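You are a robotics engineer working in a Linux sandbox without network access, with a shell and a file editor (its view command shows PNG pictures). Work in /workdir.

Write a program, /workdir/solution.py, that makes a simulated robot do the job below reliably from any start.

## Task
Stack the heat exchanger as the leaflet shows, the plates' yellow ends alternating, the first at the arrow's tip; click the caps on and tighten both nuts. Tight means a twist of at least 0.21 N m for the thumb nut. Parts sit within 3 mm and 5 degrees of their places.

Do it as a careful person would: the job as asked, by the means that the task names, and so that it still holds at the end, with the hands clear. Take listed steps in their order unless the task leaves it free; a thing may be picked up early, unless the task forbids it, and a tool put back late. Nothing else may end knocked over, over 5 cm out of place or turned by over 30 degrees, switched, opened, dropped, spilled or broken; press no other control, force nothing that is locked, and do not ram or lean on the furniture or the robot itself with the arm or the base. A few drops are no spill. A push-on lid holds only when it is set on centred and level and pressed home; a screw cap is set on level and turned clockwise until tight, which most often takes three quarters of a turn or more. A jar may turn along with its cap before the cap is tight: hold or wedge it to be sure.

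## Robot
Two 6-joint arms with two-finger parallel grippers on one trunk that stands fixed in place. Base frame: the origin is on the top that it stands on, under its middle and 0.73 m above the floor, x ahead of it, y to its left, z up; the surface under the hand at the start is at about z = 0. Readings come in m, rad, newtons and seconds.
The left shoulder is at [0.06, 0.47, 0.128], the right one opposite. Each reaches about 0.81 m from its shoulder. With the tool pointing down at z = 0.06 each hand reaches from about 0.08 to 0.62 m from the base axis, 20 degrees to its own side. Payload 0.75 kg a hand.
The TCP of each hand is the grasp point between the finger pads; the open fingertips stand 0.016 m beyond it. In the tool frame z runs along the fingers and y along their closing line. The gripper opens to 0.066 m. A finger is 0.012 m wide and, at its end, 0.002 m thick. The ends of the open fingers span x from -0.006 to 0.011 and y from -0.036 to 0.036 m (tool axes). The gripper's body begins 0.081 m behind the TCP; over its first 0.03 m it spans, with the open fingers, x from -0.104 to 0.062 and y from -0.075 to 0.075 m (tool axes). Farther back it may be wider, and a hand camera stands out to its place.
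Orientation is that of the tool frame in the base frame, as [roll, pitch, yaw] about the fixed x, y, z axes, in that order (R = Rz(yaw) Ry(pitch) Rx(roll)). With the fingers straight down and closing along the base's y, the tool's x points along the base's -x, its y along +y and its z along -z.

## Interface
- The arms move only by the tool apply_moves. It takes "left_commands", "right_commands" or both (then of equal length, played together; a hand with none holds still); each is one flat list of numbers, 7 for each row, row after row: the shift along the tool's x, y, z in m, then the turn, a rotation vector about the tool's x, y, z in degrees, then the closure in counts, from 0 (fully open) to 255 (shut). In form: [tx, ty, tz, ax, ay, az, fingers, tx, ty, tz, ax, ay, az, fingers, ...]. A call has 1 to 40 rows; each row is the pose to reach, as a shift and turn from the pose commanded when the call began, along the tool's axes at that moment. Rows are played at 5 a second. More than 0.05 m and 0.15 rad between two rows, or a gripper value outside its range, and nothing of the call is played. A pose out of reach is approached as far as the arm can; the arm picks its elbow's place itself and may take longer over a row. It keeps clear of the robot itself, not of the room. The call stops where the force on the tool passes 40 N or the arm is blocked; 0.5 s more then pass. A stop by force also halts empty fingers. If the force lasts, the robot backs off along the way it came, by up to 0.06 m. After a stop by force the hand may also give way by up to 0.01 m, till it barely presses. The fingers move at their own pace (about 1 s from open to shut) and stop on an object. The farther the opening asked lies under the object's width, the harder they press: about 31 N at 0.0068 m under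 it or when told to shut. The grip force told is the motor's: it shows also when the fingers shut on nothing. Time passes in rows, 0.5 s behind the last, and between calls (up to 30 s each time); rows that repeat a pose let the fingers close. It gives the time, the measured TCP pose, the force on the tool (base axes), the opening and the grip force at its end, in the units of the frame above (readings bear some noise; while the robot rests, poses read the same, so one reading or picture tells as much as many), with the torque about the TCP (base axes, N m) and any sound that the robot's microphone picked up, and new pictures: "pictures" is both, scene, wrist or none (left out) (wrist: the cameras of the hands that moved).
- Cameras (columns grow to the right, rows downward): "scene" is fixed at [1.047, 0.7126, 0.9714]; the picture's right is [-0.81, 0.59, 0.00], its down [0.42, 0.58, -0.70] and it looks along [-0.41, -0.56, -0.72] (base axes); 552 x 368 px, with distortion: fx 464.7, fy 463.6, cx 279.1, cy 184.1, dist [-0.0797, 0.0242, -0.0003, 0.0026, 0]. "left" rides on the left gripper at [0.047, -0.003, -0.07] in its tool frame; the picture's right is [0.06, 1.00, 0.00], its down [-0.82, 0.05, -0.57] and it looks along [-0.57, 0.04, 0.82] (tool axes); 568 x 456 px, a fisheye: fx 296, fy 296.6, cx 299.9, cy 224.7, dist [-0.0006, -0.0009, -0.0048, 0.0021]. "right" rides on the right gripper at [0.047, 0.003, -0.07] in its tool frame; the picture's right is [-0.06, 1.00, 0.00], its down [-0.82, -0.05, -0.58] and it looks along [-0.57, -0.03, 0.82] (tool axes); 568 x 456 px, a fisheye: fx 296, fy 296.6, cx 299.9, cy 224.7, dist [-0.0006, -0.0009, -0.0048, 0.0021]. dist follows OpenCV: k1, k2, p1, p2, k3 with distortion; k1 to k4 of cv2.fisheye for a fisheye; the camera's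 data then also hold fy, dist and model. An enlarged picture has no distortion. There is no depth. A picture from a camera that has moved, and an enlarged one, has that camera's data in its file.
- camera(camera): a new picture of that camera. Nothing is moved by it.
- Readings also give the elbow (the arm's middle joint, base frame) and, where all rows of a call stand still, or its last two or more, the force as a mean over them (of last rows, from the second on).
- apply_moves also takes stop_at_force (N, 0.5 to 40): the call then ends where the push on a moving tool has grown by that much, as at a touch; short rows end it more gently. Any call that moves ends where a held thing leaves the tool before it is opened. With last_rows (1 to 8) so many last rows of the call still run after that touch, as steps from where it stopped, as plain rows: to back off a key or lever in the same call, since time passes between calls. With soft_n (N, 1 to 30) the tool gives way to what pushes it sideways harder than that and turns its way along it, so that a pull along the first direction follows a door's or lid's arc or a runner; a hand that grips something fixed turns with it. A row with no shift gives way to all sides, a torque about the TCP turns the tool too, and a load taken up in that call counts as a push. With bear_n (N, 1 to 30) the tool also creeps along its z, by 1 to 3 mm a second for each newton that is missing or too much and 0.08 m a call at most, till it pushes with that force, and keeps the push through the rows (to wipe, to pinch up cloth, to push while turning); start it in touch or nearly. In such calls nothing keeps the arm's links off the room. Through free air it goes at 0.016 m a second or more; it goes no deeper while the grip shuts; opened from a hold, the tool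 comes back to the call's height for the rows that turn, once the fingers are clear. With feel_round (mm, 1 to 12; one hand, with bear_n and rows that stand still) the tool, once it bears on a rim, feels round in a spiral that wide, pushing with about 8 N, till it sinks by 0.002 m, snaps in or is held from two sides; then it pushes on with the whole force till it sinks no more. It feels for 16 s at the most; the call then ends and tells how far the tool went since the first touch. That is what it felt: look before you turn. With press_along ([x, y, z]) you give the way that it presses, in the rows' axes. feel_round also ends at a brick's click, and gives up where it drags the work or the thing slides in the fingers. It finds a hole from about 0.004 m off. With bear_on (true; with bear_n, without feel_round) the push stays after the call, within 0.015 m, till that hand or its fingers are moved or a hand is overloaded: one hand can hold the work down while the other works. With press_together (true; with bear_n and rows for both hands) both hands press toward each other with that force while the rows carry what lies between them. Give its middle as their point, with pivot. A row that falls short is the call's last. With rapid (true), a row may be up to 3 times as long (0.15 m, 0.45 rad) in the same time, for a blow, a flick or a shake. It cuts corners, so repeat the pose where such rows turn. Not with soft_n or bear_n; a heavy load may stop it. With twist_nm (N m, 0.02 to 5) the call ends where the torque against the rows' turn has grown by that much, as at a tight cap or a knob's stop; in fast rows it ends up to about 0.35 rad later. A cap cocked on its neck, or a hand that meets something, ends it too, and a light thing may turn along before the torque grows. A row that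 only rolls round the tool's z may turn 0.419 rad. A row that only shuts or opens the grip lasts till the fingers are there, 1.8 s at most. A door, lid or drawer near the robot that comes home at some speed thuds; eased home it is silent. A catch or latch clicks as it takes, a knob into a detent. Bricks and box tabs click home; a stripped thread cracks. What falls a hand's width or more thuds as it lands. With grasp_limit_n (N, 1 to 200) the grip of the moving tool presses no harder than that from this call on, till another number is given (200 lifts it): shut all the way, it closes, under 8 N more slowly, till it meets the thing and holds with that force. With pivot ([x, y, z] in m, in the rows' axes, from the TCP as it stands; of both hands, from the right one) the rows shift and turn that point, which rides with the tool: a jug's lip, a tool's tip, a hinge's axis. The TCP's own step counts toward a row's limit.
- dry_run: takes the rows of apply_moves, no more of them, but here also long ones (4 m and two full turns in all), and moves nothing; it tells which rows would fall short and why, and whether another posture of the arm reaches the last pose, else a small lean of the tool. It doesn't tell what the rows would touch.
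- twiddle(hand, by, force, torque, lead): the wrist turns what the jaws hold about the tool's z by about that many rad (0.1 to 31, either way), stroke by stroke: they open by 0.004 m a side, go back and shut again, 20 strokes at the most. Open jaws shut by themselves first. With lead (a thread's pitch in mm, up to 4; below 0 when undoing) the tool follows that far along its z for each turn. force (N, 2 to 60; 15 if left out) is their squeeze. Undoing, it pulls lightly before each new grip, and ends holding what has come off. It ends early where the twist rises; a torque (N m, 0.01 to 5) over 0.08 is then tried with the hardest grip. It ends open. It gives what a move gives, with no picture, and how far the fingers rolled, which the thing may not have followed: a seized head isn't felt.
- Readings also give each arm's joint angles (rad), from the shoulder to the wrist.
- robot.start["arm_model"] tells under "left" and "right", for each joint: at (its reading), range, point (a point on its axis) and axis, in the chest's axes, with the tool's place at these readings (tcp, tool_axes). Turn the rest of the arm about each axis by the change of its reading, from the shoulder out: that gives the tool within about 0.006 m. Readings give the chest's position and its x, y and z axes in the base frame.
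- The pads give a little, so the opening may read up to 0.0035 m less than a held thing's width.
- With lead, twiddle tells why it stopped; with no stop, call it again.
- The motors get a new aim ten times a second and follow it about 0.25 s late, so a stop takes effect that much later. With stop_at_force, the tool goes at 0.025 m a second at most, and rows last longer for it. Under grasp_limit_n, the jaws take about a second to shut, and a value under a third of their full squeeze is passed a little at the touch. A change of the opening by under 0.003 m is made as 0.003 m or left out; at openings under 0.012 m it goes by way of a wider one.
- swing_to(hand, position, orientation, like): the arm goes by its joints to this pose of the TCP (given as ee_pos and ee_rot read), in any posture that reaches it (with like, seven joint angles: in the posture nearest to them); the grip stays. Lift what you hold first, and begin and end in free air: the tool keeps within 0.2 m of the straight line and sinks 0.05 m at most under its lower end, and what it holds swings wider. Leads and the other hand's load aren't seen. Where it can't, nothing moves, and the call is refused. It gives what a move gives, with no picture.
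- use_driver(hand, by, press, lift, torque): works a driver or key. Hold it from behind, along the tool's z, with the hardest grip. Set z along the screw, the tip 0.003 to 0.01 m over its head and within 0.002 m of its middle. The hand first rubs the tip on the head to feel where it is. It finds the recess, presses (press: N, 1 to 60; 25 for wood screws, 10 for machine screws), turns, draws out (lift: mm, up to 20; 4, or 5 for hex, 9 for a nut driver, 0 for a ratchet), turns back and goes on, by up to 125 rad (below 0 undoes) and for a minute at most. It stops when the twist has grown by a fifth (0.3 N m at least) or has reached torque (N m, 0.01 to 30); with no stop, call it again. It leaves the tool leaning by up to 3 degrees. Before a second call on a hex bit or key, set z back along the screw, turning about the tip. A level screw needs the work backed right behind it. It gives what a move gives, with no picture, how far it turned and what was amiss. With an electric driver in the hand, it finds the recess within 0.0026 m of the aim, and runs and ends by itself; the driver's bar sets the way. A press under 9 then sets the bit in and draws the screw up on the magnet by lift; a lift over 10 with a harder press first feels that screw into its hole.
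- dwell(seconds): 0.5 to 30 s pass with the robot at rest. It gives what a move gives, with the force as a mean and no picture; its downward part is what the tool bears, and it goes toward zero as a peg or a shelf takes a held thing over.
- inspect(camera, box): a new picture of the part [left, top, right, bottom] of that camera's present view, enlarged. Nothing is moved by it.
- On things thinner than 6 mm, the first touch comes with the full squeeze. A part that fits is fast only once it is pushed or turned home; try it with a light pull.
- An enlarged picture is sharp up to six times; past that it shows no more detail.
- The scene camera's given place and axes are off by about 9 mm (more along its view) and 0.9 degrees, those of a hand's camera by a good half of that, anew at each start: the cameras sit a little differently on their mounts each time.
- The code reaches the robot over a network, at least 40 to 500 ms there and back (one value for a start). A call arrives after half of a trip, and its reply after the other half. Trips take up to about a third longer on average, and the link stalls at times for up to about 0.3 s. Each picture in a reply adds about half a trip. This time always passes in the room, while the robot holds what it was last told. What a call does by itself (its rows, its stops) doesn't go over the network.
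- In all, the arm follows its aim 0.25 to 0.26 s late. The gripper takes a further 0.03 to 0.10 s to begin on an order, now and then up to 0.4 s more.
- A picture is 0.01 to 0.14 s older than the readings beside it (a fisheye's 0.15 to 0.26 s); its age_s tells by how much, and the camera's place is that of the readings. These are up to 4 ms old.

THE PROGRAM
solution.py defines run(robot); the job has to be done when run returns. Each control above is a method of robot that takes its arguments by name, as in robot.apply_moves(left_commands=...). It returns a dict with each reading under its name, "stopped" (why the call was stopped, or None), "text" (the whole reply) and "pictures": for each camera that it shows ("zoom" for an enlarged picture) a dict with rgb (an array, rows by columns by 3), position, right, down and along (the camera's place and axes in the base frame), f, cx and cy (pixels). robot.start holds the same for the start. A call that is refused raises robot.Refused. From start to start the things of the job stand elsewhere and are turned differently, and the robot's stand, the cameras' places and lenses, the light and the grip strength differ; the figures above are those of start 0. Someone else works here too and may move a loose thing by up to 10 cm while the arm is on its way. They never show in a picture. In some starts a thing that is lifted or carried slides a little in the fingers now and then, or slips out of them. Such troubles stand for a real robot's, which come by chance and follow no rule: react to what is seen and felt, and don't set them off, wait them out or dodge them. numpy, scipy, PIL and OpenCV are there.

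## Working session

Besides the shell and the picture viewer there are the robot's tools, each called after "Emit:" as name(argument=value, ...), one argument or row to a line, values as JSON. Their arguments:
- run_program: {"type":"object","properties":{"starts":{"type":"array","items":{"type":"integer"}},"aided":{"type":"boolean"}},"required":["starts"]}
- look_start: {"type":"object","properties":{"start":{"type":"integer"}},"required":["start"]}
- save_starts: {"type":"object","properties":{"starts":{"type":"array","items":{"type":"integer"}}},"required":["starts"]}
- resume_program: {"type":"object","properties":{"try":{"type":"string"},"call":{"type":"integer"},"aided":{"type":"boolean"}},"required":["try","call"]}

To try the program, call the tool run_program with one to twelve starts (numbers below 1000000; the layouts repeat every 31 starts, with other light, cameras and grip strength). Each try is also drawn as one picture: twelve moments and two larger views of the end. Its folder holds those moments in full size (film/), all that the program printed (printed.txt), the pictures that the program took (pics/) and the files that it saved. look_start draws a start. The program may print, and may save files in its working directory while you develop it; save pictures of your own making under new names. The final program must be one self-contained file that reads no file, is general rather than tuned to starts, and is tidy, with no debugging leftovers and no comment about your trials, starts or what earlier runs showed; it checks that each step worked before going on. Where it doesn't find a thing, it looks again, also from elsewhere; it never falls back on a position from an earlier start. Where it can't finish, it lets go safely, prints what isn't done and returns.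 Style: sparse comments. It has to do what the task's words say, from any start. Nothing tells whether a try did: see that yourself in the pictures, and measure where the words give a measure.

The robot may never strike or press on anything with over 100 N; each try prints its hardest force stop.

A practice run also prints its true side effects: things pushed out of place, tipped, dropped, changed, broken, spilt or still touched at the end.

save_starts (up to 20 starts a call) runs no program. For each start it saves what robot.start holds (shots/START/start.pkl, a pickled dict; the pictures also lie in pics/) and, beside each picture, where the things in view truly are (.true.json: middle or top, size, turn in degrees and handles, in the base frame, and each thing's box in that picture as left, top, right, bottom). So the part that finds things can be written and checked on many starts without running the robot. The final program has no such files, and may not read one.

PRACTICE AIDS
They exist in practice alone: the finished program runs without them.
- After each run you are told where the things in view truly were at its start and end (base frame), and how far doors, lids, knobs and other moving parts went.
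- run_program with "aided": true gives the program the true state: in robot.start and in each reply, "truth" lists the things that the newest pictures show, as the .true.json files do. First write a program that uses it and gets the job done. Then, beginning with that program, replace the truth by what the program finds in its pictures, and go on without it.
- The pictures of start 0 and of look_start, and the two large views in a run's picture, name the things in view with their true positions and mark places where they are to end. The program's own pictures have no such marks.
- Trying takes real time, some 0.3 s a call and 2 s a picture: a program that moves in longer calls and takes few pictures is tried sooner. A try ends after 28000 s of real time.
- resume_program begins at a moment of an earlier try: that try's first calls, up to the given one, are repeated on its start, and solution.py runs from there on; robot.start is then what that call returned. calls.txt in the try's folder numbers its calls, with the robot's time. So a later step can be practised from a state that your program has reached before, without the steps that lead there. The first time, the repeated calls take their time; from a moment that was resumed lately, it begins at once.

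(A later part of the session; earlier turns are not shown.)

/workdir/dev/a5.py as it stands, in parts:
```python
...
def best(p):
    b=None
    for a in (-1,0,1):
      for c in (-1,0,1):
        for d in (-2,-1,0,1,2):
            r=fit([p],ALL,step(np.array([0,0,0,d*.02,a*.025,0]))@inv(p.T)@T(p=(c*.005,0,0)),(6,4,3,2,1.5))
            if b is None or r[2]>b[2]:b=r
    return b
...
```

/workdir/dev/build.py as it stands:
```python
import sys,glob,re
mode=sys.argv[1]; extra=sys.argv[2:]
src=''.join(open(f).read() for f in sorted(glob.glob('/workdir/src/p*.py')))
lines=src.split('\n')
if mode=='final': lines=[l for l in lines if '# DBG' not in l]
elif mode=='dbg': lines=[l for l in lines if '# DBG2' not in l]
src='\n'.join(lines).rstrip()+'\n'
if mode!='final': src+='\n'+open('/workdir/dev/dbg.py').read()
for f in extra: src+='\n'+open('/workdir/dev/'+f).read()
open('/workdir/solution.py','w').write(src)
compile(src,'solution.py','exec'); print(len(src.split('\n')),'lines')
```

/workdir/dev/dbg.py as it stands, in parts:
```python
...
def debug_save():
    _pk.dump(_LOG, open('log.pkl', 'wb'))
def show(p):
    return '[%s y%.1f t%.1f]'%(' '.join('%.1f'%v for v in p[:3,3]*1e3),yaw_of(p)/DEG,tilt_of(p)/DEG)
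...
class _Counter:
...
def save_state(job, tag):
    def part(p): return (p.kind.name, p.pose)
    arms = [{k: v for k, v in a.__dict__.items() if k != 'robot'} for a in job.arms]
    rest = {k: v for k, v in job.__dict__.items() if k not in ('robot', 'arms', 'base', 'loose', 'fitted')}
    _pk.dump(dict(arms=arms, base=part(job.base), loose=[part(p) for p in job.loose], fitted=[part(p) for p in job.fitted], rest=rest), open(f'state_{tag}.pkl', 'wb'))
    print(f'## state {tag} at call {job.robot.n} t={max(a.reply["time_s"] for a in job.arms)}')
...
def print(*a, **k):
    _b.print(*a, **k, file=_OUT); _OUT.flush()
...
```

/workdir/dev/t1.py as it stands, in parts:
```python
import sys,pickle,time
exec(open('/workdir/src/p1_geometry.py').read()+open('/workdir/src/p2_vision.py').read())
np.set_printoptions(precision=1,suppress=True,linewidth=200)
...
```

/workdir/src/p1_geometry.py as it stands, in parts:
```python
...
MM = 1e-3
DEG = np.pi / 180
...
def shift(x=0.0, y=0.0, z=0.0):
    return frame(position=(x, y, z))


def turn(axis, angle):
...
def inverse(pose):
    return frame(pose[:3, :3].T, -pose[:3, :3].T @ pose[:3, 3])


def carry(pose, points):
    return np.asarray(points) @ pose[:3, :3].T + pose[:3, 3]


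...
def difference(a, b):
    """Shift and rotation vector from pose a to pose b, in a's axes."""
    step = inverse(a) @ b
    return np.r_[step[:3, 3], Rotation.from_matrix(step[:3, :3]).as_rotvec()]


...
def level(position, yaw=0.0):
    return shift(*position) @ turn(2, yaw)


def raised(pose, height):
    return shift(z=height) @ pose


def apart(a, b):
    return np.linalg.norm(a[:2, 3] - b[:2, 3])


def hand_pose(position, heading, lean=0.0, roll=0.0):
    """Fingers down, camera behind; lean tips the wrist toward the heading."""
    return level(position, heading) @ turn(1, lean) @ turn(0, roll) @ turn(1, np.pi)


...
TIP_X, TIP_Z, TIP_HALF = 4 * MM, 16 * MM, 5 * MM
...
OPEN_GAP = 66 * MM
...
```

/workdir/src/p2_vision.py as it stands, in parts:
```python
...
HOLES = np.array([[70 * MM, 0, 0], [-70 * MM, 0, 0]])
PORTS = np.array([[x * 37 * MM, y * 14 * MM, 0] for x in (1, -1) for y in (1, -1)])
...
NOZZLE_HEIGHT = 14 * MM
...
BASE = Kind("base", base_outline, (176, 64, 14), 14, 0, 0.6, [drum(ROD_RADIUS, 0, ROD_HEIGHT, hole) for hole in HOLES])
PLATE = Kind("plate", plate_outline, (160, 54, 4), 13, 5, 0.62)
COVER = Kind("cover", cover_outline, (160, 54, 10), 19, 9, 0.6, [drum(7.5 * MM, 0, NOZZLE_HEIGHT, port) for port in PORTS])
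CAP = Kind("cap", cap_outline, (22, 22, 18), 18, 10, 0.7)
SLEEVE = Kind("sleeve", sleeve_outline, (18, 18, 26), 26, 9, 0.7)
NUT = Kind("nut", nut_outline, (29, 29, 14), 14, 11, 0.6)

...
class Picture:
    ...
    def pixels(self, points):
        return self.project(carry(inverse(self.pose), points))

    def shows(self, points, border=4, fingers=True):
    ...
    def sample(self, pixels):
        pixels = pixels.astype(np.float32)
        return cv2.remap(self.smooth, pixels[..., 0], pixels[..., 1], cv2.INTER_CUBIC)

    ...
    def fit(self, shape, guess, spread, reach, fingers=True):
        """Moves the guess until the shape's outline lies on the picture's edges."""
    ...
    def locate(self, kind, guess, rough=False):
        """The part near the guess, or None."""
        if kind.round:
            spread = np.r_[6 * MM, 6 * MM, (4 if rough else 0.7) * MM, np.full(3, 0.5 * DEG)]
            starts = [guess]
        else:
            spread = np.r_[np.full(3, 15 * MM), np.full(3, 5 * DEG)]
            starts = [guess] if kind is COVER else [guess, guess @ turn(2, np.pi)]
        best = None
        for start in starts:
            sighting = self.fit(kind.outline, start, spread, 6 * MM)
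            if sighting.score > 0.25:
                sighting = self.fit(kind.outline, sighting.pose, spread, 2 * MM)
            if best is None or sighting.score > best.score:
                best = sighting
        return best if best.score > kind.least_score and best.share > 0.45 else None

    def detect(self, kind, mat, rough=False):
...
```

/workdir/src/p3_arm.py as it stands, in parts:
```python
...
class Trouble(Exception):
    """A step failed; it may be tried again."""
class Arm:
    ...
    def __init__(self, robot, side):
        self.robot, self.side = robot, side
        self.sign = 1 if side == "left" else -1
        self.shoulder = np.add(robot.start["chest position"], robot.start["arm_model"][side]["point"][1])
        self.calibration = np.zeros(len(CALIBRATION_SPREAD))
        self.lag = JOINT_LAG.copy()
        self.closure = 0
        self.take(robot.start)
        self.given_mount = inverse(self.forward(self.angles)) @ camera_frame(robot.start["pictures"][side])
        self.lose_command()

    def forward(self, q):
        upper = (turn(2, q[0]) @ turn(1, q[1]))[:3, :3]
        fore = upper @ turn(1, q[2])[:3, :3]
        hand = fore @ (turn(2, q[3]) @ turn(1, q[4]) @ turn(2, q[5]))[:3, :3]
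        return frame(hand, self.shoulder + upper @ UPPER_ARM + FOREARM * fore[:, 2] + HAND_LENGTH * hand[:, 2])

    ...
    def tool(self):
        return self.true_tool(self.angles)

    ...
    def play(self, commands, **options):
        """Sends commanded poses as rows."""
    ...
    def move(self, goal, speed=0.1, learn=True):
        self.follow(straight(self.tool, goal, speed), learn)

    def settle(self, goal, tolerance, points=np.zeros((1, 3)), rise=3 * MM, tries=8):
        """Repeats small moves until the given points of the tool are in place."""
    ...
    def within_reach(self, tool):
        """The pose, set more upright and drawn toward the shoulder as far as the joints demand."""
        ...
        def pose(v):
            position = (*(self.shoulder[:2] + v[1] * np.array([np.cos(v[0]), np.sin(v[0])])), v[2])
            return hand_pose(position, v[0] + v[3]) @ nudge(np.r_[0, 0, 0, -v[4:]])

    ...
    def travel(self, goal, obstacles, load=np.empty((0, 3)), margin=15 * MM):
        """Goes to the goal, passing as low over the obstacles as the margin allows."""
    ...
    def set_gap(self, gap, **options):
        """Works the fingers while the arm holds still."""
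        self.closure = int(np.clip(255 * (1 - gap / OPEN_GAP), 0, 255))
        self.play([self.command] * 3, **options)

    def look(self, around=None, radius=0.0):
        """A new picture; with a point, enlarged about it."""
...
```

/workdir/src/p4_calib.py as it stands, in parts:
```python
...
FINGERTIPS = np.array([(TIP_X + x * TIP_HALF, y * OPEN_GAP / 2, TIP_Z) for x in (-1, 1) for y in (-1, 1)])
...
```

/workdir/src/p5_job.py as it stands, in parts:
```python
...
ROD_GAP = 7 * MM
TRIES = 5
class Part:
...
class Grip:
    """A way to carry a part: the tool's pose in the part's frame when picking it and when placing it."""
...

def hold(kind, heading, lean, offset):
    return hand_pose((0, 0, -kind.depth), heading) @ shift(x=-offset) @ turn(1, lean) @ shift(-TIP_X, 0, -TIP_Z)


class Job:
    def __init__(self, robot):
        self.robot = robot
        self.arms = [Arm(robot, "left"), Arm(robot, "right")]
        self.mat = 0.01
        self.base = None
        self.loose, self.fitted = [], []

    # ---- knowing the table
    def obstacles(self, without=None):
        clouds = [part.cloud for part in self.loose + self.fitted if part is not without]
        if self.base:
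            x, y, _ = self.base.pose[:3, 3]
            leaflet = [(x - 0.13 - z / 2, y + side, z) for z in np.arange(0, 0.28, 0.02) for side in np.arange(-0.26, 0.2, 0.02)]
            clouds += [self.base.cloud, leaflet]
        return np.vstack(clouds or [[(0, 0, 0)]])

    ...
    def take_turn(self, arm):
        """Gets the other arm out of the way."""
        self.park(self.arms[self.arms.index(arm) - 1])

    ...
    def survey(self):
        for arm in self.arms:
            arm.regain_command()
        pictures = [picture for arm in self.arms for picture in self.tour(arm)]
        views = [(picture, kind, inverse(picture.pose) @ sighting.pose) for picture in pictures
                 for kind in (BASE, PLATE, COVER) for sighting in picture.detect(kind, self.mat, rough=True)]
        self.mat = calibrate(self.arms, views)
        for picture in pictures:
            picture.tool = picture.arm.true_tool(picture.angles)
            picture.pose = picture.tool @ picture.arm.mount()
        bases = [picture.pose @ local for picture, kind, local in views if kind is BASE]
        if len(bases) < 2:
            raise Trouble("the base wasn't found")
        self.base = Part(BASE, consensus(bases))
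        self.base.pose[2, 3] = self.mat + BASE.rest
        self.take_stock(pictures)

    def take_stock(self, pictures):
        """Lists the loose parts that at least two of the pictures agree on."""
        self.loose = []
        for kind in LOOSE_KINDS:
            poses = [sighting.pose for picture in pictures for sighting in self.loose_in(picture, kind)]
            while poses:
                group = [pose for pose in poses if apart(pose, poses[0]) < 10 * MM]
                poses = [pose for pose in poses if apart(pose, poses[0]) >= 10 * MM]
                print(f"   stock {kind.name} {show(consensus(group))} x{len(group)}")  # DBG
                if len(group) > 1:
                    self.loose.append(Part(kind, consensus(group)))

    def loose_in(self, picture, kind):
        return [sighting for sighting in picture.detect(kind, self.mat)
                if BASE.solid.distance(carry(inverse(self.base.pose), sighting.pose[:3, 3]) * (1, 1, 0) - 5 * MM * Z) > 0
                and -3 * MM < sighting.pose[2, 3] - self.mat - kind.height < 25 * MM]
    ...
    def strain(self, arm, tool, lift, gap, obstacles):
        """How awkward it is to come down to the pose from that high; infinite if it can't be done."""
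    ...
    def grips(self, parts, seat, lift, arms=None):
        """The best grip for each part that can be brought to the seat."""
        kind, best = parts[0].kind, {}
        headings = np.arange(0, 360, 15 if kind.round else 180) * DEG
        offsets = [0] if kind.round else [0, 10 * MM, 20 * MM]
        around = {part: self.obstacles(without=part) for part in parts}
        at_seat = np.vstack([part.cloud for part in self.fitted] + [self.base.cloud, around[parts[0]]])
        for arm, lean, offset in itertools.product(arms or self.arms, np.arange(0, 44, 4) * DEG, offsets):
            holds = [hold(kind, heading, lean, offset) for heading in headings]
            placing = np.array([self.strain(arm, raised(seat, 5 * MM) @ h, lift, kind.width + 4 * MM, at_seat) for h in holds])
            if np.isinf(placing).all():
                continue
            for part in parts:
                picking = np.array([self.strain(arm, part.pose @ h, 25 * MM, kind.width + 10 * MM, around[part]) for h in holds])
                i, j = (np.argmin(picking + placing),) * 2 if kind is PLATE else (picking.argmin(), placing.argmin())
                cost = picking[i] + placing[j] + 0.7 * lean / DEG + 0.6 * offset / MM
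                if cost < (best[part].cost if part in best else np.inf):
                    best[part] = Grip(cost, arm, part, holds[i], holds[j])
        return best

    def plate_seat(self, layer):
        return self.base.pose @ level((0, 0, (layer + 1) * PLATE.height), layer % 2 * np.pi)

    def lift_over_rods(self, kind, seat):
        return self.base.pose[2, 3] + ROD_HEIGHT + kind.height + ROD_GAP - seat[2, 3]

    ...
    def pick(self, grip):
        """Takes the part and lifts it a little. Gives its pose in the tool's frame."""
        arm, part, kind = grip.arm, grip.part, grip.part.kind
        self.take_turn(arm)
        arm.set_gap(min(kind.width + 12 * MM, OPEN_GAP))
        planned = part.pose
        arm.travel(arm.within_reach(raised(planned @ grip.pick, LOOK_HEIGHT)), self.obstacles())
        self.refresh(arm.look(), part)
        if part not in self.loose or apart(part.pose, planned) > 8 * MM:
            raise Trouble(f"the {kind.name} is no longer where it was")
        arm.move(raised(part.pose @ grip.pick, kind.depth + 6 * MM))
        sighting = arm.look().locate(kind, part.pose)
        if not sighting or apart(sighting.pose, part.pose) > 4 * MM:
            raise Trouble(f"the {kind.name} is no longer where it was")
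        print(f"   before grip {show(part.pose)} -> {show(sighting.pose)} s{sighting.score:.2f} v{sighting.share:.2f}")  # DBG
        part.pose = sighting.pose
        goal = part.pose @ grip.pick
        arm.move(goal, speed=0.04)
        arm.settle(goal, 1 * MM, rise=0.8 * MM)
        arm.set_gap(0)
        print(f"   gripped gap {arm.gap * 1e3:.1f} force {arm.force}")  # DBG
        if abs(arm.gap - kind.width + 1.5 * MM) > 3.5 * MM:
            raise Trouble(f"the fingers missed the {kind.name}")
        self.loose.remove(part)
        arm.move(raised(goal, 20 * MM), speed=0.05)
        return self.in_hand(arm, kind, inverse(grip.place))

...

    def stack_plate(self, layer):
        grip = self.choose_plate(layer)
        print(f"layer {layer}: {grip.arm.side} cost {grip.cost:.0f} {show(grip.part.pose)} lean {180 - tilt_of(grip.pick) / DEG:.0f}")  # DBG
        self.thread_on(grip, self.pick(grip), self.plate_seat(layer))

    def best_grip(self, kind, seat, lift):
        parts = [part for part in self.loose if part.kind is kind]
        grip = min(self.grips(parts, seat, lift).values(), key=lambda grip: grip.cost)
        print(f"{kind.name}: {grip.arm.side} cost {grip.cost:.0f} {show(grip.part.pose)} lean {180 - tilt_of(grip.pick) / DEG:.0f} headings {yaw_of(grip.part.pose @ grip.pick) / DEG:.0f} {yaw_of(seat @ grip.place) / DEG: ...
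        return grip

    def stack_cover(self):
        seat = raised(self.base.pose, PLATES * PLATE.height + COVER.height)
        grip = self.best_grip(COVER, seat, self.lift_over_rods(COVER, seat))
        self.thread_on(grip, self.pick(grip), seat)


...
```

```bash
cd /workdir; python3 - <<'E'
s=open('src/p2_vision.py').read()
s=s.replace('(160, 54, 4), 13, 5, 0.62)','(160, 54, 4), 13, 11.5, 0.62)').replace('(160, 54, 10), 19, 9, 0.6,','(160, 54, 10), 19, 16, 0.6,')
s=s.replace('(22, 22, 18), 18, 10,','(22, 22, 18), 18, 13,').replace('(18, 18, 26), 26, 9,','(18, 18, 26), 26, 15,').replace('(29, 29, 14), 14, 11,','(29, 29, 14), 14, 12.5,')
s=s.replace('''        return best if best.score > kind.least_score and best.share > 0.45 else None
''','''        if best.score < kind.least_score or best.share < 0.45 or kind is PLATE and self.yellow_lead(best.pose) < -0.1:
            return None
        return best

    def yellow_lead(self, pose):
        """How much more yellow a plate's x end is than its other end; 0 if one is hidden."""
        spots = carry(pose, [[(end * x * MM, y * MM, 0) for x in (62, 68, 74) for y in (-20, -14, 14, 20)] for end in (1, -1)])
        seen = self.shows(spots)
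        if not seen.any(1).all():
            return 0.0
        colours = self.sample(self.pixels(spots))
        yellowness = 1 - colours[..., 2] / (colours[..., :2].mean(-1) + 1)
        return np.median(yellowness[0, seen[0]]) - np.median(yellowness[1, seen[1]])
''')
open('src/p2_vision.py','w').write(s)

s=open('src/p5_job.py').read()
old=s[s.index("def hold(kind"):s.index("class Job:")]
new='''def hold(depth, heading, lean, offset=0.0):
    """The tool in a part's frame, with the fingertips' lowest corner at that depth."""
    tips = hand_pose((0, 0, TIP_HALF * np.sin(lean) - depth), heading)
    return tips @ shift(x=-offset) @ turn(1, lean) @ shift(-TIP_X, 0, -TIP_Z)


def bite(held):
    """How far the fingertips reach under a held part's top."""
    return -carry(inverse(held), FINGERTIPS * (1, 0, 1))[:, 2].min()


'''
s=s.replace(old,new)
s=s.replace('''        self.take_stock(pictures)

''','''        self.take_stock(pictures)
        for arm in self.arms:
            self.take_turn(arm)
            self.overlook(arm, self.base.pose[:3, 3], 0.135)
            spread = np.r_[3 * MM, 3 * MM, 0.7 * MM, 0.15 * DEG, 0.15 * DEG, 0.3 * DEG]
            sighting = arm.look().fit(base_outline, self.base.pose, spread, 2.5 * MM)
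            print(f"   base {np.round(difference(self.base.pose, sighting.pose) * 1e3, 1)} s{sighting.score:.2f} v{sighting.share:.2f}")  # DBG
            if sighting.score < BASE.least_score:
                raise Trouble("the base isn't where it was surveyed")
            arm.aim_off = sighting.pose @ inverse(self.base.pose)

    def overlook(self, arm, spot, height):
        """Brings the camera over a spot, leaning toward the hand's own side."""
        goal = hand_pose((spot[0], spot[1] + arm.sign * 10 * MM, height + TIP_Z), arm.sign * 90 * DEG, 24 * DEG)
        arm.travel(arm.within_reach(goal), self.obstacles(), margin=10 * MM)

''',1)
old=s[s.index("            holds = [hold(kind, heading"):s.index("    def plate_seat(")]
new='''            holds = [hold(kind.depth, heading, lean, offset) for heading in headings]
            placing = np.array([self.strain(arm, release @ h, lift, kind.width + 4 * MM, at_seat) for h in holds])
            if np.isinf(placing).all():
                continue
            for part in parts:
                depth = min(kind.depth, part.pose[2, 3] - self.mat - 0.5 * MM)
                holds = [hold(depth, heading, lean, offset) for heading in headings]
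                picking = np.array([self.strain(arm, part.pose @ h, 25 * MM, kind.width + 10 * MM, around[part]) for h in holds])
                i, j = (np.argmin(picking + placing),) * 2 if kind is PLATE else (picking.argmin(), placing.argmin())
                cost = picking[i] + placing[j] + 0.7 * lean / DEG + 0.6 * offset / MM
                if cost < (best[part].cost if part in best else np.inf):
                    best[part] = Grip(cost, arm, part, holds[i], holds[j])
        return best

'''
s=s.replace(old,new)
s=s.replace('''        for arm, lean, offset in itertools.product(arms or''','''        release = raised(seat, max(kind.depth - kind.height, 0) + 1.5 * MM)
        lift -= release[2, 3] - seat[2, 3]
        for arm, lean, offset in itertools.product(arms or''')
old=s[s.index("        arm.move(raised(part.pose @ grip.pick, kind.depth + 6"):s.index("    def stack_plate(")]
new='''        arm.move(raised(part.pose @ grip.pick, kind.depth + 4 * MM))
        sighting = self.close_look(arm, kind, part.pose).locate(kind, part.pose)
        if not sighting or apart(sighting.pose, part.pose) > 4 * MM:
            raise Trouble(f"the {kind.name} is no longer where it was")
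        print(f"   before grip {show(part.pose)} -> {show(sighting.pose)} s{sighting.score:.2f} v{sighting.share:.2f}")  # DBG
        part.pose = sighting.pose
        goal = part.pose @ grip.pick
        arm.move(goal, speed=0.04)
        arm.settle(goal, 1.2 * MM, rise=1.2 * MM)
        arm.set_gap(0)
        print(f"   gripped gap {arm.gap * 1e3:.1f} force {arm.force} off {np.round(difference(goal, arm.tool) * 1e3, 1)}")  # DBG
        if abs(arm.gap - kind.width + 1.5 * MM) > 3.5 * MM:
            raise Trouble(f"the fingers missed the {kind.name}")
        self.loose.remove(part)
        arm.move(raised(goal, 15 * MM), speed=0.05)
        return inverse(grip.place)

    def close_look(self, arm, kind, pose):
        return arm.look(pose[:3, 3] - kind.height / 3 * Z, 28 * MM) if kind.round else arm.look()

    def in_hand(self, arm, kind, guess):
        picture = self.close_look(arm, kind, arm.tool @ guess)
        sighting = picture.locate(kind, picture.tool @ guess)
        if not sighting:
            raise Trouble(f"the {kind.name} isn't seen in the fingers")
        held = inverse(picture.tool) @ sighting.pose
        print(f"   in hand {np.round(difference(guess, held) * 1e3, 1)} s{sighting.score:.2f} v{sighting.share:.2f} bite {bite(held) * 1e3:.1f} gap {arm.gap * 1e3:.1f} force {arm.force}")  # DBG
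        return held

    def thread_on(self, grip, held, seat):
        """Brings a plate or the cover over the rods, lowers it along them and lets go."""
        arm, kind = grip.arm, grip.part.kind
        above = arm.aim_off @ raised(seat, self.lift_over_rods(kind, seat))
        arm.travel(arm.within_reach(raised(above, 6 * MM) @ inverse(held)), self.obstacles(), carry(held, kind.cloud))
        for _ in range(TRIES):
            held = self.in_hand(arm, kind, held)
            arm.move(above @ inverse(held))
            arm.settle(above @ inverse(held), 0.7 * MM, carry(held, HOLES))
            print(f"   hover {np.round((carry(arm.tool @ held, HOLES) - carry(above, HOLES)) * 1e3, 1).tolist()}")  # DBG
            arm.move(raised(above, -ROD_GAP - 8 * MM) @ inverse(held), speed=0.02, learn=False)
            held = self.in_hand(arm, kind, held)
            sunk = carry(above, HOLES)[:, 2] - carry(arm.tool @ held, HOLES)[:, 2] - ROD_GAP
            print(f"   entered {np.round((carry(arm.tool @ held, HOLES) - carry(above, HOLES)) * 1e3, 1).tolist()}")  # DBG
            if sunk.min() > 2.5 * MM:
                break
            arm.move(raised(arm.tool, ROD_GAP + 12 * MM))
        else:
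            raise Trouble(f"the {kind.name} doesn't go onto the rods")
        for _ in range(8):
            height = (arm.tool @ held)[2, 3] - (arm.aim_off @ seat)[2, 3]
            lowest = max(bite(held) - kind.height, 0) + 1.5 * MM
            if height < lowest + 3 * MM:
                break
            arm.move(arm.aim_off @ raised(seat, max(lowest, height - 40 * MM)) @ inverse(held), speed=0.04, learn=False)
            held = self.in_hand(arm, kind, held)
        else:
            raise Trouble(f"the {kind.name} sticks on the rods")
        arm.set_gap(OPEN_GAP)
        arm.move(raised(arm.tool, 35 * MM))
        sighting = arm.look().locate(kind, arm.aim_off @ seat)
        print(f"   placed {sighting and np.round(difference(arm.aim_off @ seat, sighting.pose) * 1e3, 1)} {sighting and sighting.score}")  # DBG
        self.fitted.append(Part(kind, seat))

'''
s=s.replace(old,new)
open('src/p5_job.py','w').write(s)
s=open('src/p3_arm.py').read()
s=s.replace("        self.closure = 0\n","        self.closure = 0\n        self.aim_off = np.eye(4)  # from the surveyed base to where this arm sees it\n",1)
open('src/p3_arm.py','w').write(s)
E
cat > dev/e7.py <<'E'
def run(robot):
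    import traceback
    job=Job(_Counter(robot))
    try:
        t=_time.time();job.survey();print('survey',_time.time()-t,_time.process_time());save_state(job,'survey')
        for k in range(9):
            t=_time.time();job.stack_plate(k);print('took',_time.time()-t,_time.process_time());save_state(job,f'p{k}')
        job.stack_cover();save_state(job,'cover')
        cover=job.fitted[-1]
        arm=job.arms[0]
        cover.pose=arm.look().locate(COVER,cover.pose).pose;print('cover',show(cover.pose))
        seats=[level(carry(cover.pose,p+CAP.height*Z)) for p in PORTS]
        for s in seats: print(show(s));job.best_grip(CAP,s,25*MM)
        seat=seats[0];grip=job.best_grip(CAP,seat,25*MM);arm=grip.arm
        held=job.pick(grip);save_state(job,'cap_held')
        above=raised(seat,NOZZLE_HEIGHT+6*MM)
        arm.travel(raised(above,10*MM)@inverse(held),job.obstacles(),carry(held,CAP.cloud))
        held=job.in_hand(arm,CAP,held)
        p=arm.look();p.screens=[(CAP.solid,p.tool@held)];s=p.fit(cover_outline,cover.pose,np.r_[3 * MM, 3 * MM, 0.7 * MM, 0.15 * DEG, 0.15 * DEG, 0.3 * DEG],2.5*MM)
        print('cover now',difference(cover.pose,s.pose)*1e3,s.score,s.share)
        c=s.pose@inverse(cover.pose);seat=c@seat;above=c@above
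        arm.move(above@inverse(held));arm.settle(above@inverse(held),.5*MM,held[None,:3,3])
        arm.look(seat[:3,3],.04)
        arm.move(raised(seat,14*MM)@inverse(held),speed=.02,learn=False)
        for k in range(25):
            arm.play([raised(arm.command,-1.5*MM)]*2)
            print(k,'cap',((arm.tool@held)[:3,3]-seat[:3,3])*1e3,'cmd-z %.1f'%((arm.command[2,3]-arm.forward(arm.angles)[2,3])*1e3),'F',arm.force,'gap',arm.gap)
            if k%4==3: job.in_hand(arm,CAP,held)
            if arm.force[2]>28: break
    except Exception: print(traceback.format_exc()); _b.print(traceback.format_exc()[-200:])
    debug_save()
E
python3 dev/build.py dbg e7.py
```

```text
1181 lines
```

Emit:
run_program(
  starts=[0,3,5,6],
)

```text
start 0: the program ran to its end; ended at 259 s after 108 calls; force stops 0; side effects: hx frame is still touched; hx plate3 is still touched; picture: runs/018_start0/film.png
truly, at the start (base frame, m): chevron plate middle [0.415, -0.13, 0.023], turned 180.0 degrees; chevron plate middle [0.415, -0.213, 0.023], turned 180.0 degrees; chevron plate middle [0.415, -0.296, 0.023], turned 0.0 degrees; chevron plate middle [0.415, -0.379, 0.023], turned 180.0 degrees; chevron plate middle [0.415, 0.19, 0.023], turned 0.0 degrees; chevron plate middle [0.415, 0.273, 0.023], turned 180.0 degrees; chevron plate middle [0.415, 0.356, 0.023], turned 0.0 degrees; chevron plate middle [0.415, 0.439, 0.023], turned 0.0 degrees; chevron plate middle [0.58, -0.07, 0.023], turned 90.0 degrees; cover plate middle [0.58, 0.13, 0.033], turned 90.0 degrees; spacer sleeve middle [0.555, -0.21, 0.025], turned 90.0 degrees; spacer sleeve middle [0.555, -0.265, 0.025], turned 90.0 degrees; thumb nut middle [0.555, -0.325, 0.019], turned 90.0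 degrees; thumb nut middle [0.617, -0.325, 0.019], turned 90.0 degrees; port cap middle [0.55, 0.27, 0.021], turned 90.0 degrees; port cap middle [0.55, 0.325, 0.021], turned 90.0 degrees
truly, at the end (base frame, m): chevron plate middle [0.415, -0.13, 0.023], turned 180.0 degrees; chevron plate middle [0.415, -0.213, 0.023], turned 180.0 degrees; chevron plate middle [0.415, 0.029, 0.045], turned -90.0 degrees; chevron plate middle [0.415, -0.379, 0.023], turned 180.0 degrees; chevron plate middle [0.415, 0.19, 0.023], turned 0.0 degrees; chevron plate middle [0.415, 0.273, 0.023], turned 180.0 degrees; chevron plate middle [0.415, 0.356, 0.023], turned 0.0 degrees; chevron plate middle [0.416, 0.03, 0.028], turned 90.0 degrees; chevron plate middle [0.58, -0.07, 0.023], turned 90.0 degrees; cover plate middle [0.58, 0.13, 0.033], turned 90.0 degrees; spacer sleeve middle [0.555, -0.21, 0.025], turned 90.0 degrees; spacer sleeve middle [0.555, -0.265, 0.025], turned 90.0 degrees; thumb nut middle [0.555, -0.325, 0.019], turned 90.0 degrees; thumb nut middle [0.617, -0.325, 0.019], turned 90.0 degrees; port cap middle [0.55, 0.27, 0.021], turned 90.0 degrees; port cap middle [0.55, 0.325, 0.021], turned 90.0 degrees
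^^^^^^^^^^^^^^^^^^^^^^^^^^^^^^^^^^^^^^^^^^^^^^^
  File "solution.py", line 1080, in thread_on
    raise Trouble(f"the {kind.name} sticks on the rods")
<run_path>.Trouble: the plate sticks on the rods

start 3: the program ran to its end; ended at 228 s after 85 calls; force stops 0; side effects: hx frame is still touched; hx plate4 is still touched; picture: runs/018_start3/film.png
truly, at the start (base frame, m): chevron plate middle [0.415, -0.13, 0.023], turned 180.0 degrees; chevron plate middle [0.415, -0.213, 0.023], turned 180.0 degrees; chevron plate middle [0.415, -0.296, 0.023], turned 0.0 degrees; chevron plate middle [0.415, -0.379, 0.023], turned 180.0 degrees; chevron plate middle [0.415, 0.19, 0.023], turned 0.0 degrees; chevron plate middle [0.415, 0.273, 0.023], turned 180.0 degrees; chevron plate middle [0.415, 0.356, 0.023], turned 0.0 degrees; chevron plate middle [0.415, 0.439, 0.023], turned 0.0 degrees; chevron plate middle [0.58, -0.07, 0.023], turned 90.0 degrees; cover plate middle [0.58, 0.13, 0.033], turned 90.0 degrees; spacer sleeve middle [0.555, -0.21, 0.025], turned 90.0 degrees; spacer sleeve middle [0.555, -0.265, 0.025], turned 90.0 degrees; thumb nut middle [0.555, -0.325, 0.019], turned 90.0 degrees; thumb nut middle [0.617, -0.325, 0.019], turned 90.0 degrees; port cap middle [0.55, 0.27, 0.021], turned 90.0 degrees; port cap middle [0.55, 0.325, 0.021], turned 90.0 degrees
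truly, at the end (base frame, m): chevron plate middle [0.415, -0.13, 0.023], turned 180.0 degrees; chevron plate middle [0.415, -0.213, 0.023], turned 180.0 degrees; chevron plate middle [0.415, -0.296, 0.023], turned 0.0 degrees; chevron plate middle [0.416, 0.031, 0.042], turned 90.0 degrees; chevron plate middle [0.415, 0.19, 0.023], turned 0.0 degrees; chevron plate middle [0.415, 0.273, 0.023], turned 180.0 degrees; chevron plate middle [0.415, 0.356, 0.023], turned 0.0 degrees; chevron plate middle [0.415, 0.439, 0.023], turned 0.0 degrees; chevron plate middle [0.58, -0.07, 0.023], turned 90.0 degrees; cover plate middle [0.58, 0.13, 0.033], turned 90.0 degrees; spacer sleeve middle [0.555, -0.21, 0.025], turned 90.0 degrees; spacer sleeve middle [0.555, -0.265, 0.025], turned 90.0 degrees; thumb nut middle [0.555, -0.325, 0.019], turned 90.0 degrees; thumb nut middle [0.617, -0.325, 0.019], turned 90.0 degrees; port cap middle [0.55, 0.27, 0.021], turned 90.0 degrees; port cap middle [0.55, 0.325, 0.021], turned 90.0 degrees
^^^^^^^^^^^^^^^^^^^^^^^^^^^^^^^^^^^^^^^^^^^^^^^
  File "solution.py", line 1080, in thread_on
    raise Trouble(f"the {kind.name} sticks on the rods")
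<run_path>.Trouble: the plate sticks on the rods

start 5: the program ran to its end; ended at 157 s after 54 calls; force stops 0; side effects: none; picture: runs/018_start5/film.png
truly, at the start (base frame, m): chevron plate middle [0.415, -0.13, 0.023], turned 180.0 degrees; chevron plate middle [0.415, -0.213, 0.023], turned 180.0 degrees; chevron plate middle [0.415, -0.296, 0.023], turned 0.0 degrees; chevron plate middle [0.415, -0.379, 0.023], turned 180.0 degrees; chevron plate middle [0.415, 0.19, 0.023], turned 0.0 degrees; chevron plate middle [0.415, 0.273, 0.023], turned 180.0 degrees; chevron plate middle [0.415, 0.356, 0.023], turned 0.0 degrees; chevron plate middle [0.415, 0.439, 0.023], turned 0.0 degrees; chevron plate middle [0.58, -0.07, 0.023], turned 90.0 degrees; cover plate middle [0.58, 0.13, 0.033], turned 90.0 degrees; spacer sleeve middle [0.555, -0.21, 0.025], turned 90.0 degrees; spacer sleeve middle [0.555, -0.265, 0.025], turned 90.0 degrees; thumb nut middle [0.555, -0.325, 0.019], turned 90.0 degrees; thumb nut middle [0.617, -0.325, 0.019], turned 90.0 degrees; port cap middle [0.55, 0.27, 0.021], turned 90.0 degrees; port cap middle [0.55, 0.325, 0.021], turned 90.0 degrees
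truly, at the end (base frame, m): chevron plate middle [0.415, -0.13, 0.023], turned 180.0 degrees; chevron plate middle [0.415, -0.213, 0.023], turned 180.0 degrees; chevron plate middle [0.415, -0.296, 0.023], turned 0.0 degrees; chevron plate middle [0.415, -0.379, 0.023], turned 180.0 degrees; chevron plate middle [0.415, 0.19, 0.023], turned 0.0 degrees; chevron plate middle [0.415, 0.273, 0.023], turned 180.0 degrees; chevron plate middle [0.415, 0.356, 0.023], turned 0.0 degrees; chevron plate middle [0.415, 0.439, 0.023], turned 0.0 degrees; chevron plate middle [0.58, -0.07, 0.023], turned 90.0 degrees; cover plate middle [0.58, 0.13, 0.033], turned 90.0 degrees; spacer sleeve middle [0.555, -0.21, 0.025], turned 90.0 degrees; spacer sleeve middle [0.555, -0.265, 0.025], turned 90.0 degrees; thumb nut middle [0.555, -0.325, 0.019], turned 90.0 degrees; thumb nut middle [0.617, -0.325, 0.019], turned 90.0 degrees; port cap middle [0.55, 0.27, 0.021], turned 90.0 degrees; port cap middle [0.55, 0.325, 0.021], turned 90.0 degrees
,'survey')
                   ~~~~~~~~~~^^
  File "solution.py", line 916, in survey
    raise Trouble("the base isn't where it was surveyed")
<run_path>.Trouble: the base isn't where it was surveyed

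start 6: the program ran to its end; ended at 246 s after 110 calls; force stops 0; side effects: hx frame is still touched; hx plate3 is still touched; picture: runs/018_start6/film.png
truly, at the start (base frame, m): chevron plate middle [0.415, -0.13, 0.023], turned 180.0 degrees; chevron plate middle [0.415, -0.213, 0.023], turned 180.0 degrees; chevron plate middle [0.415, -0.296, 0.023], turned 0.0 degrees; chevron plate middle [0.415, -0.379, 0.023], turned 180.0 degrees; chevron plate middle [0.415, 0.19, 0.023], turned 0.0 degrees; chevron plate middle [0.415, 0.273, 0.023], turned 180.0 degrees; chevron plate middle [0.415, 0.356, 0.023], turned 0.0 degrees; chevron plate middle [0.415, 0.439, 0.023], turned 0.0 degrees; chevron plate middle [0.58, -0.07, 0.023], turned 90.0 degrees; cover plate middle [0.58, 0.13, 0.033], turned 90.0 degrees; spacer sleeve middle [0.555, -0.21, 0.025], turned 90.0 degrees; spacer sleeve middle [0.555, -0.265, 0.025], turned 90.0 degrees; thumb nut middle [0.555, -0.325, 0.019], turned 90.0 degrees; thumb nut middle [0.617, -0.325, 0.019], turned 90.0 degrees; port cap middle [0.55, 0.27, 0.021], turned 90.0 degrees; port cap middle [0.55, 0.325, 0.021], turned 90.0 degrees
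truly, at the end (base frame, m): chevron plate middle [0.415, -0.13, 0.023], turned 180.0 degrees; chevron plate middle [0.415, -0.213, 0.023], turned 180.0 degrees; chevron plate middle [0.416, 0.03, 0.044], turned -90.0 degrees; chevron plate middle [0.415, -0.379, 0.023], turned 180.0 degrees; chevron plate middle [0.415, 0.19, 0.023], turned 0.0 degrees; chevron plate middle [0.415, 0.273, 0.023], turned 180.0 degrees; chevron plate middle [0.415, 0.356, 0.023], turned 0.0 degrees; chevron plate middle [0.415, 0.03, 0.028], turned 90.0 degrees; chevron plate middle [0.58, -0.07, 0.023], turned 90.0 degrees; cover plate middle [0.58, 0.13, 0.033], turned 90.0 degrees; spacer sleeve middle [0.555, -0.21, 0.025], turned 90.0 degrees; spacer sleeve middle [0.555, -0.265, 0.025], turned 90.0 degrees; thumb nut middle [0.555, -0.325, 0.019], turned 90.0 degrees; thumb nut middle [0.617, -0.325, 0.019], turned 90.0 degrees; port cap middle [0.55, 0.27, 0.021], turned 90.0 degrees; port cap middle [0.55, 0.325, 0.021], turned 90.0 degrees
^^^^^^^^^^^^^^^^^^^^^^^^^^^^^^^^^^^^^^^^^^^^^^^
  File "solution.py", line 1080, in thread_on
    raise Trouble(f"the {kind.name} sticks on the rods")
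<run_path>.Trouble: the plate sticks on the rods
```

```bash
cd /workdir; grep -v stock runs/018_start3/out.txt | cut -c1-150 | head -30; head -6 runs/018_start5/out.txt; grep " base\|survey\|took" runs/018_start*/out.txt | cut -c1-150
```

```text
   fingers [-6.5  2.   6.1 -1.3  8.8 -0.6] 0.90
   fingers [-1.6  2.   1.3  2.5 10.2 -0.9] 0.93
   calibration left [-19.7   8.1  -9.2  17.  -50.2 -49.7   5.3 -33.3  -2.1   2.   -0.9  -2.6  -7.8  -7.   -5.9  -0.9]
   calibration right [-33.3   0.2  -2.9  38.1  24.7 -22.5  -8.8 -27.3  -0.1   2.9  -1.8  -1.   -1.   -6.5  -0.3   1.6]
   66 views, 12 landmarks, misfit 0.19 0.65 mat 0.0107
   base [ 0.1 -0.2 -0.   0.5 -0.8  0.4] s0.88 v1.00
   base [-0.3 -0.1 -0.  -0.4 -1.3 -2.1] s0.91 v1.00
survey 209.99866843223572 51.523416066
## state survey at call 54 t=176.2
layer 0: right cost 43 [412.6 -384.4 24.1 y-1.2 t0.0] lean 20
   before grip [411.4 -384.7 23.5 y-1.2 t0.3] -> [411.1 -384.9 23.4 y-1.2 t0.1] s1.00 v1.00
   gripped gap 53.0 force [ 0.79 -0.3   4.76] off [ 1.   0.2  0.5  2.7 -1.1  2.7]
   in hand [ 0.8  0.2  0.1  1.9  0.3 -0.1] s1.00 v1.00 bite 11.6 gap 53.0 force [-0.58 -1.06 -0.41]
   hover [[0.5, -0.5, -1.0], [0.5, -0.5, -1.4]]
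   in hand [ 0.  -0.  -0.   0.2  3.7 -0.2] s1.00 v1.00 bite 11.6 gap 53.0 force [4.74 5.46 0.64]
   entered [[-0.1, 0.2, -12.6], [-0.2, 0.2, -12.6]]
   in hand [ 0.  -0.  -0.   0.3 -0.  -0. ] s1.00 v1.00 bite 11.6 gap 53.0 force [0.88 0.84 1.18]
   in hand [-0.  -0.  -0.  -0.2 -0.1 -0. ] s1.00 v1.00 bite 11.6 gap 53.0 force [ 0.2  -0.75 14.84]
   in hand [ 0.   0.   0.  -0.1 -0.2  0.1] s1.00 v1.00 bite 11.6 gap 53.0 force [-1.58 -2.62 11.31]
   in hand [-0.  -0.   0.   0.1 -0.3  0. ] s1.00 v1.00 bite 11.6 gap 53.0 force [-1.94 -2.64 10.29]
   in hand [-0.   0.  -0.  -0.1 -0.   0. ] s1.00 v1.00 bite 11.6 gap 53.0 force [-2.03 -2.79 10.18]
   in hand [-0.   0.  -0.  -0.3 -0.1  0. ] s1.00 v1.00 bite 11.6 gap 53.0 force [-1.9  -2.82 10.49]
   in hand [-0.  -0.   0.   0.3 -0.3  0. ] s1.00 v1.00 bite 11.6 gap 53.0 force [-1.61 -2.62 10.41]
   in hand [ 0.  -0.  -0.  -0.  -0.4 -0.1] s1.00 v1.00 bite 11.6 gap 53.0 force [ 1.94  2.9  16.2 ]
Traceback (most recent call last):
  File "solution.py", line 1156, in run
    t=_time.time();job.stack_plate(k);print('took',_time.time()-t,_time.process_time());save_state(job,f'p{k}')
                   ~~~~~~~~~~~~~~~^^^
  File "solution.py", line 1090, in stack_plate
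    self.thread_on(grip, self.pick(grip), self.plate_seat(layer))
runs/018_start0/out.txt:   base [-0.   0.1 -0.   1.2  0.6 -0.2] s0.90 v1.00
runs/018_start0/out.txt:   base [ 0.3 -0.4 -0.6  0.3 -0.4 -1.9] s0.88 v0.98
runs/018_start0/out.txt:survey 200.78661918640137 47.474940922
runs/018_start0/out.txt:## state survey at call 54 t=164.7
runs/018_start0/out.txt:took 61.66820240020752 52.087192778
runs/018_start0/out.txt:    t=_time.time();job.stack_plate(k);print('took',_time.time()-t,_time.process_time());save_state(job,f'p{k}')
runs/018_start3/out.txt:   base [ 0.1 -0.2 -0.   0.5 -0.8  0.4] s0.88 v1.00
runs/018_start3/out.txt:   base [-0.3 -0.1 -0.  -0.4 -1.3 -2.1] s0.91 v1.00
runs/018_start3/out.txt:survey 209.99866843223572 51.523416066
runs/018_start3/out.txt:## state survey at call 54 t=176.2
runs/018_start3/out.txt:    t=_time.time();job.stack_plate(k);print('took',_time.time()-t,_time.process_time());save_state(job,f'p{k}')
runs/018_start5/out.txt:   base [-1.7  0.1  0.8 -0.6  1.6 -1.5] s0.90 v1.00
runs/018_start5/out.txt:   base [ 0.1 -2.6  0.1 -0.3  0.1  0.2] s0.08 v0.92
runs/018_start5/out.txt:    t=_time.time();job.survey();print('survey',_time.time()-t,_time.process_time());save_state(job,'survey')
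runs/018_start5/out.txt:  File "solution.py", line 916, in survey
runs/018_start5/out.txt:    raise Trouble("the base isn't where it was surveyed")
runs/018_start5/out.txt:<run_path>.Trouble: the base isn't where it was surveyed
runs/018_start6/out.txt:   base [ 0.1  0.2 -0.2  3.   0.7  0.3] s0.89 v1.00
runs/018_start6/out.txt:   base [-0.1 -0.   0.1  1.6 -0.4 -1.5] s0.89 v1.00
runs/018_start6/out.txt:survey 194.9615683555603 48.069322
runs/018_start6/out.txt:## state survey at call 54 t=156.7
runs/018_start6/out.txt:took 64.24139356613159 52.736205447
runs/018_start6/out.txt:    t=_time.time();job.stack_plate(k);print('took',_time.time()-t,_time.process_time());save_state(job,f'p{k}')
```

```bash
cd /workdir; ls; ls runs | tail -20; wc -l src/*.py dev/*.py
```

```text
dev
pics
runs
shots
solution.py
src
start0
007_start5
008_start0
008_start5
008_start9
009_start17
010_start0
011_start0
011_start16
011_start21
011_start6
012_start0
013_start0
014_start0
015_start0
016_start3
017_start3
018_start0
018_start3
018_start5
018_start6
  157 src/p1_geometry.py
  359 src/p2_vision.py
  230 src/p3_arm.py
   71 src/p4_calib.py
  293 src/p5_job.py
   14 dev/a2.py
   23 dev/a3.py
   15 dev/a4.py
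   15 dev/a5.py
   31 dev/a6.py
   22 dev/a7.py
   11 dev/build.py
   39 dev/dbg.py
   29 dev/e1.py
   21 dev/e10.py
   20 dev/e2.py
   26 dev/e3.py
   11 dev/e4.py
   20 dev/e5.py
    9 dev/e6.py
   31 dev/e7.py
   37 dev/e8.py
   34 dev/e9.py
   37 dev/explib.py
   24 dev/kin.py
   35 dev/load.py
   14 dev/mont.py
   15 dev/t1.py
   14 dev/t2.py
   15 dev/t3.py
    7 dev/t4.py
   12 dev/t5.py
   14 dev/t6.py
    4 dev/t7.py
   62 dev/vis0.py
   50 dev/vis1.py
 1821 total
```

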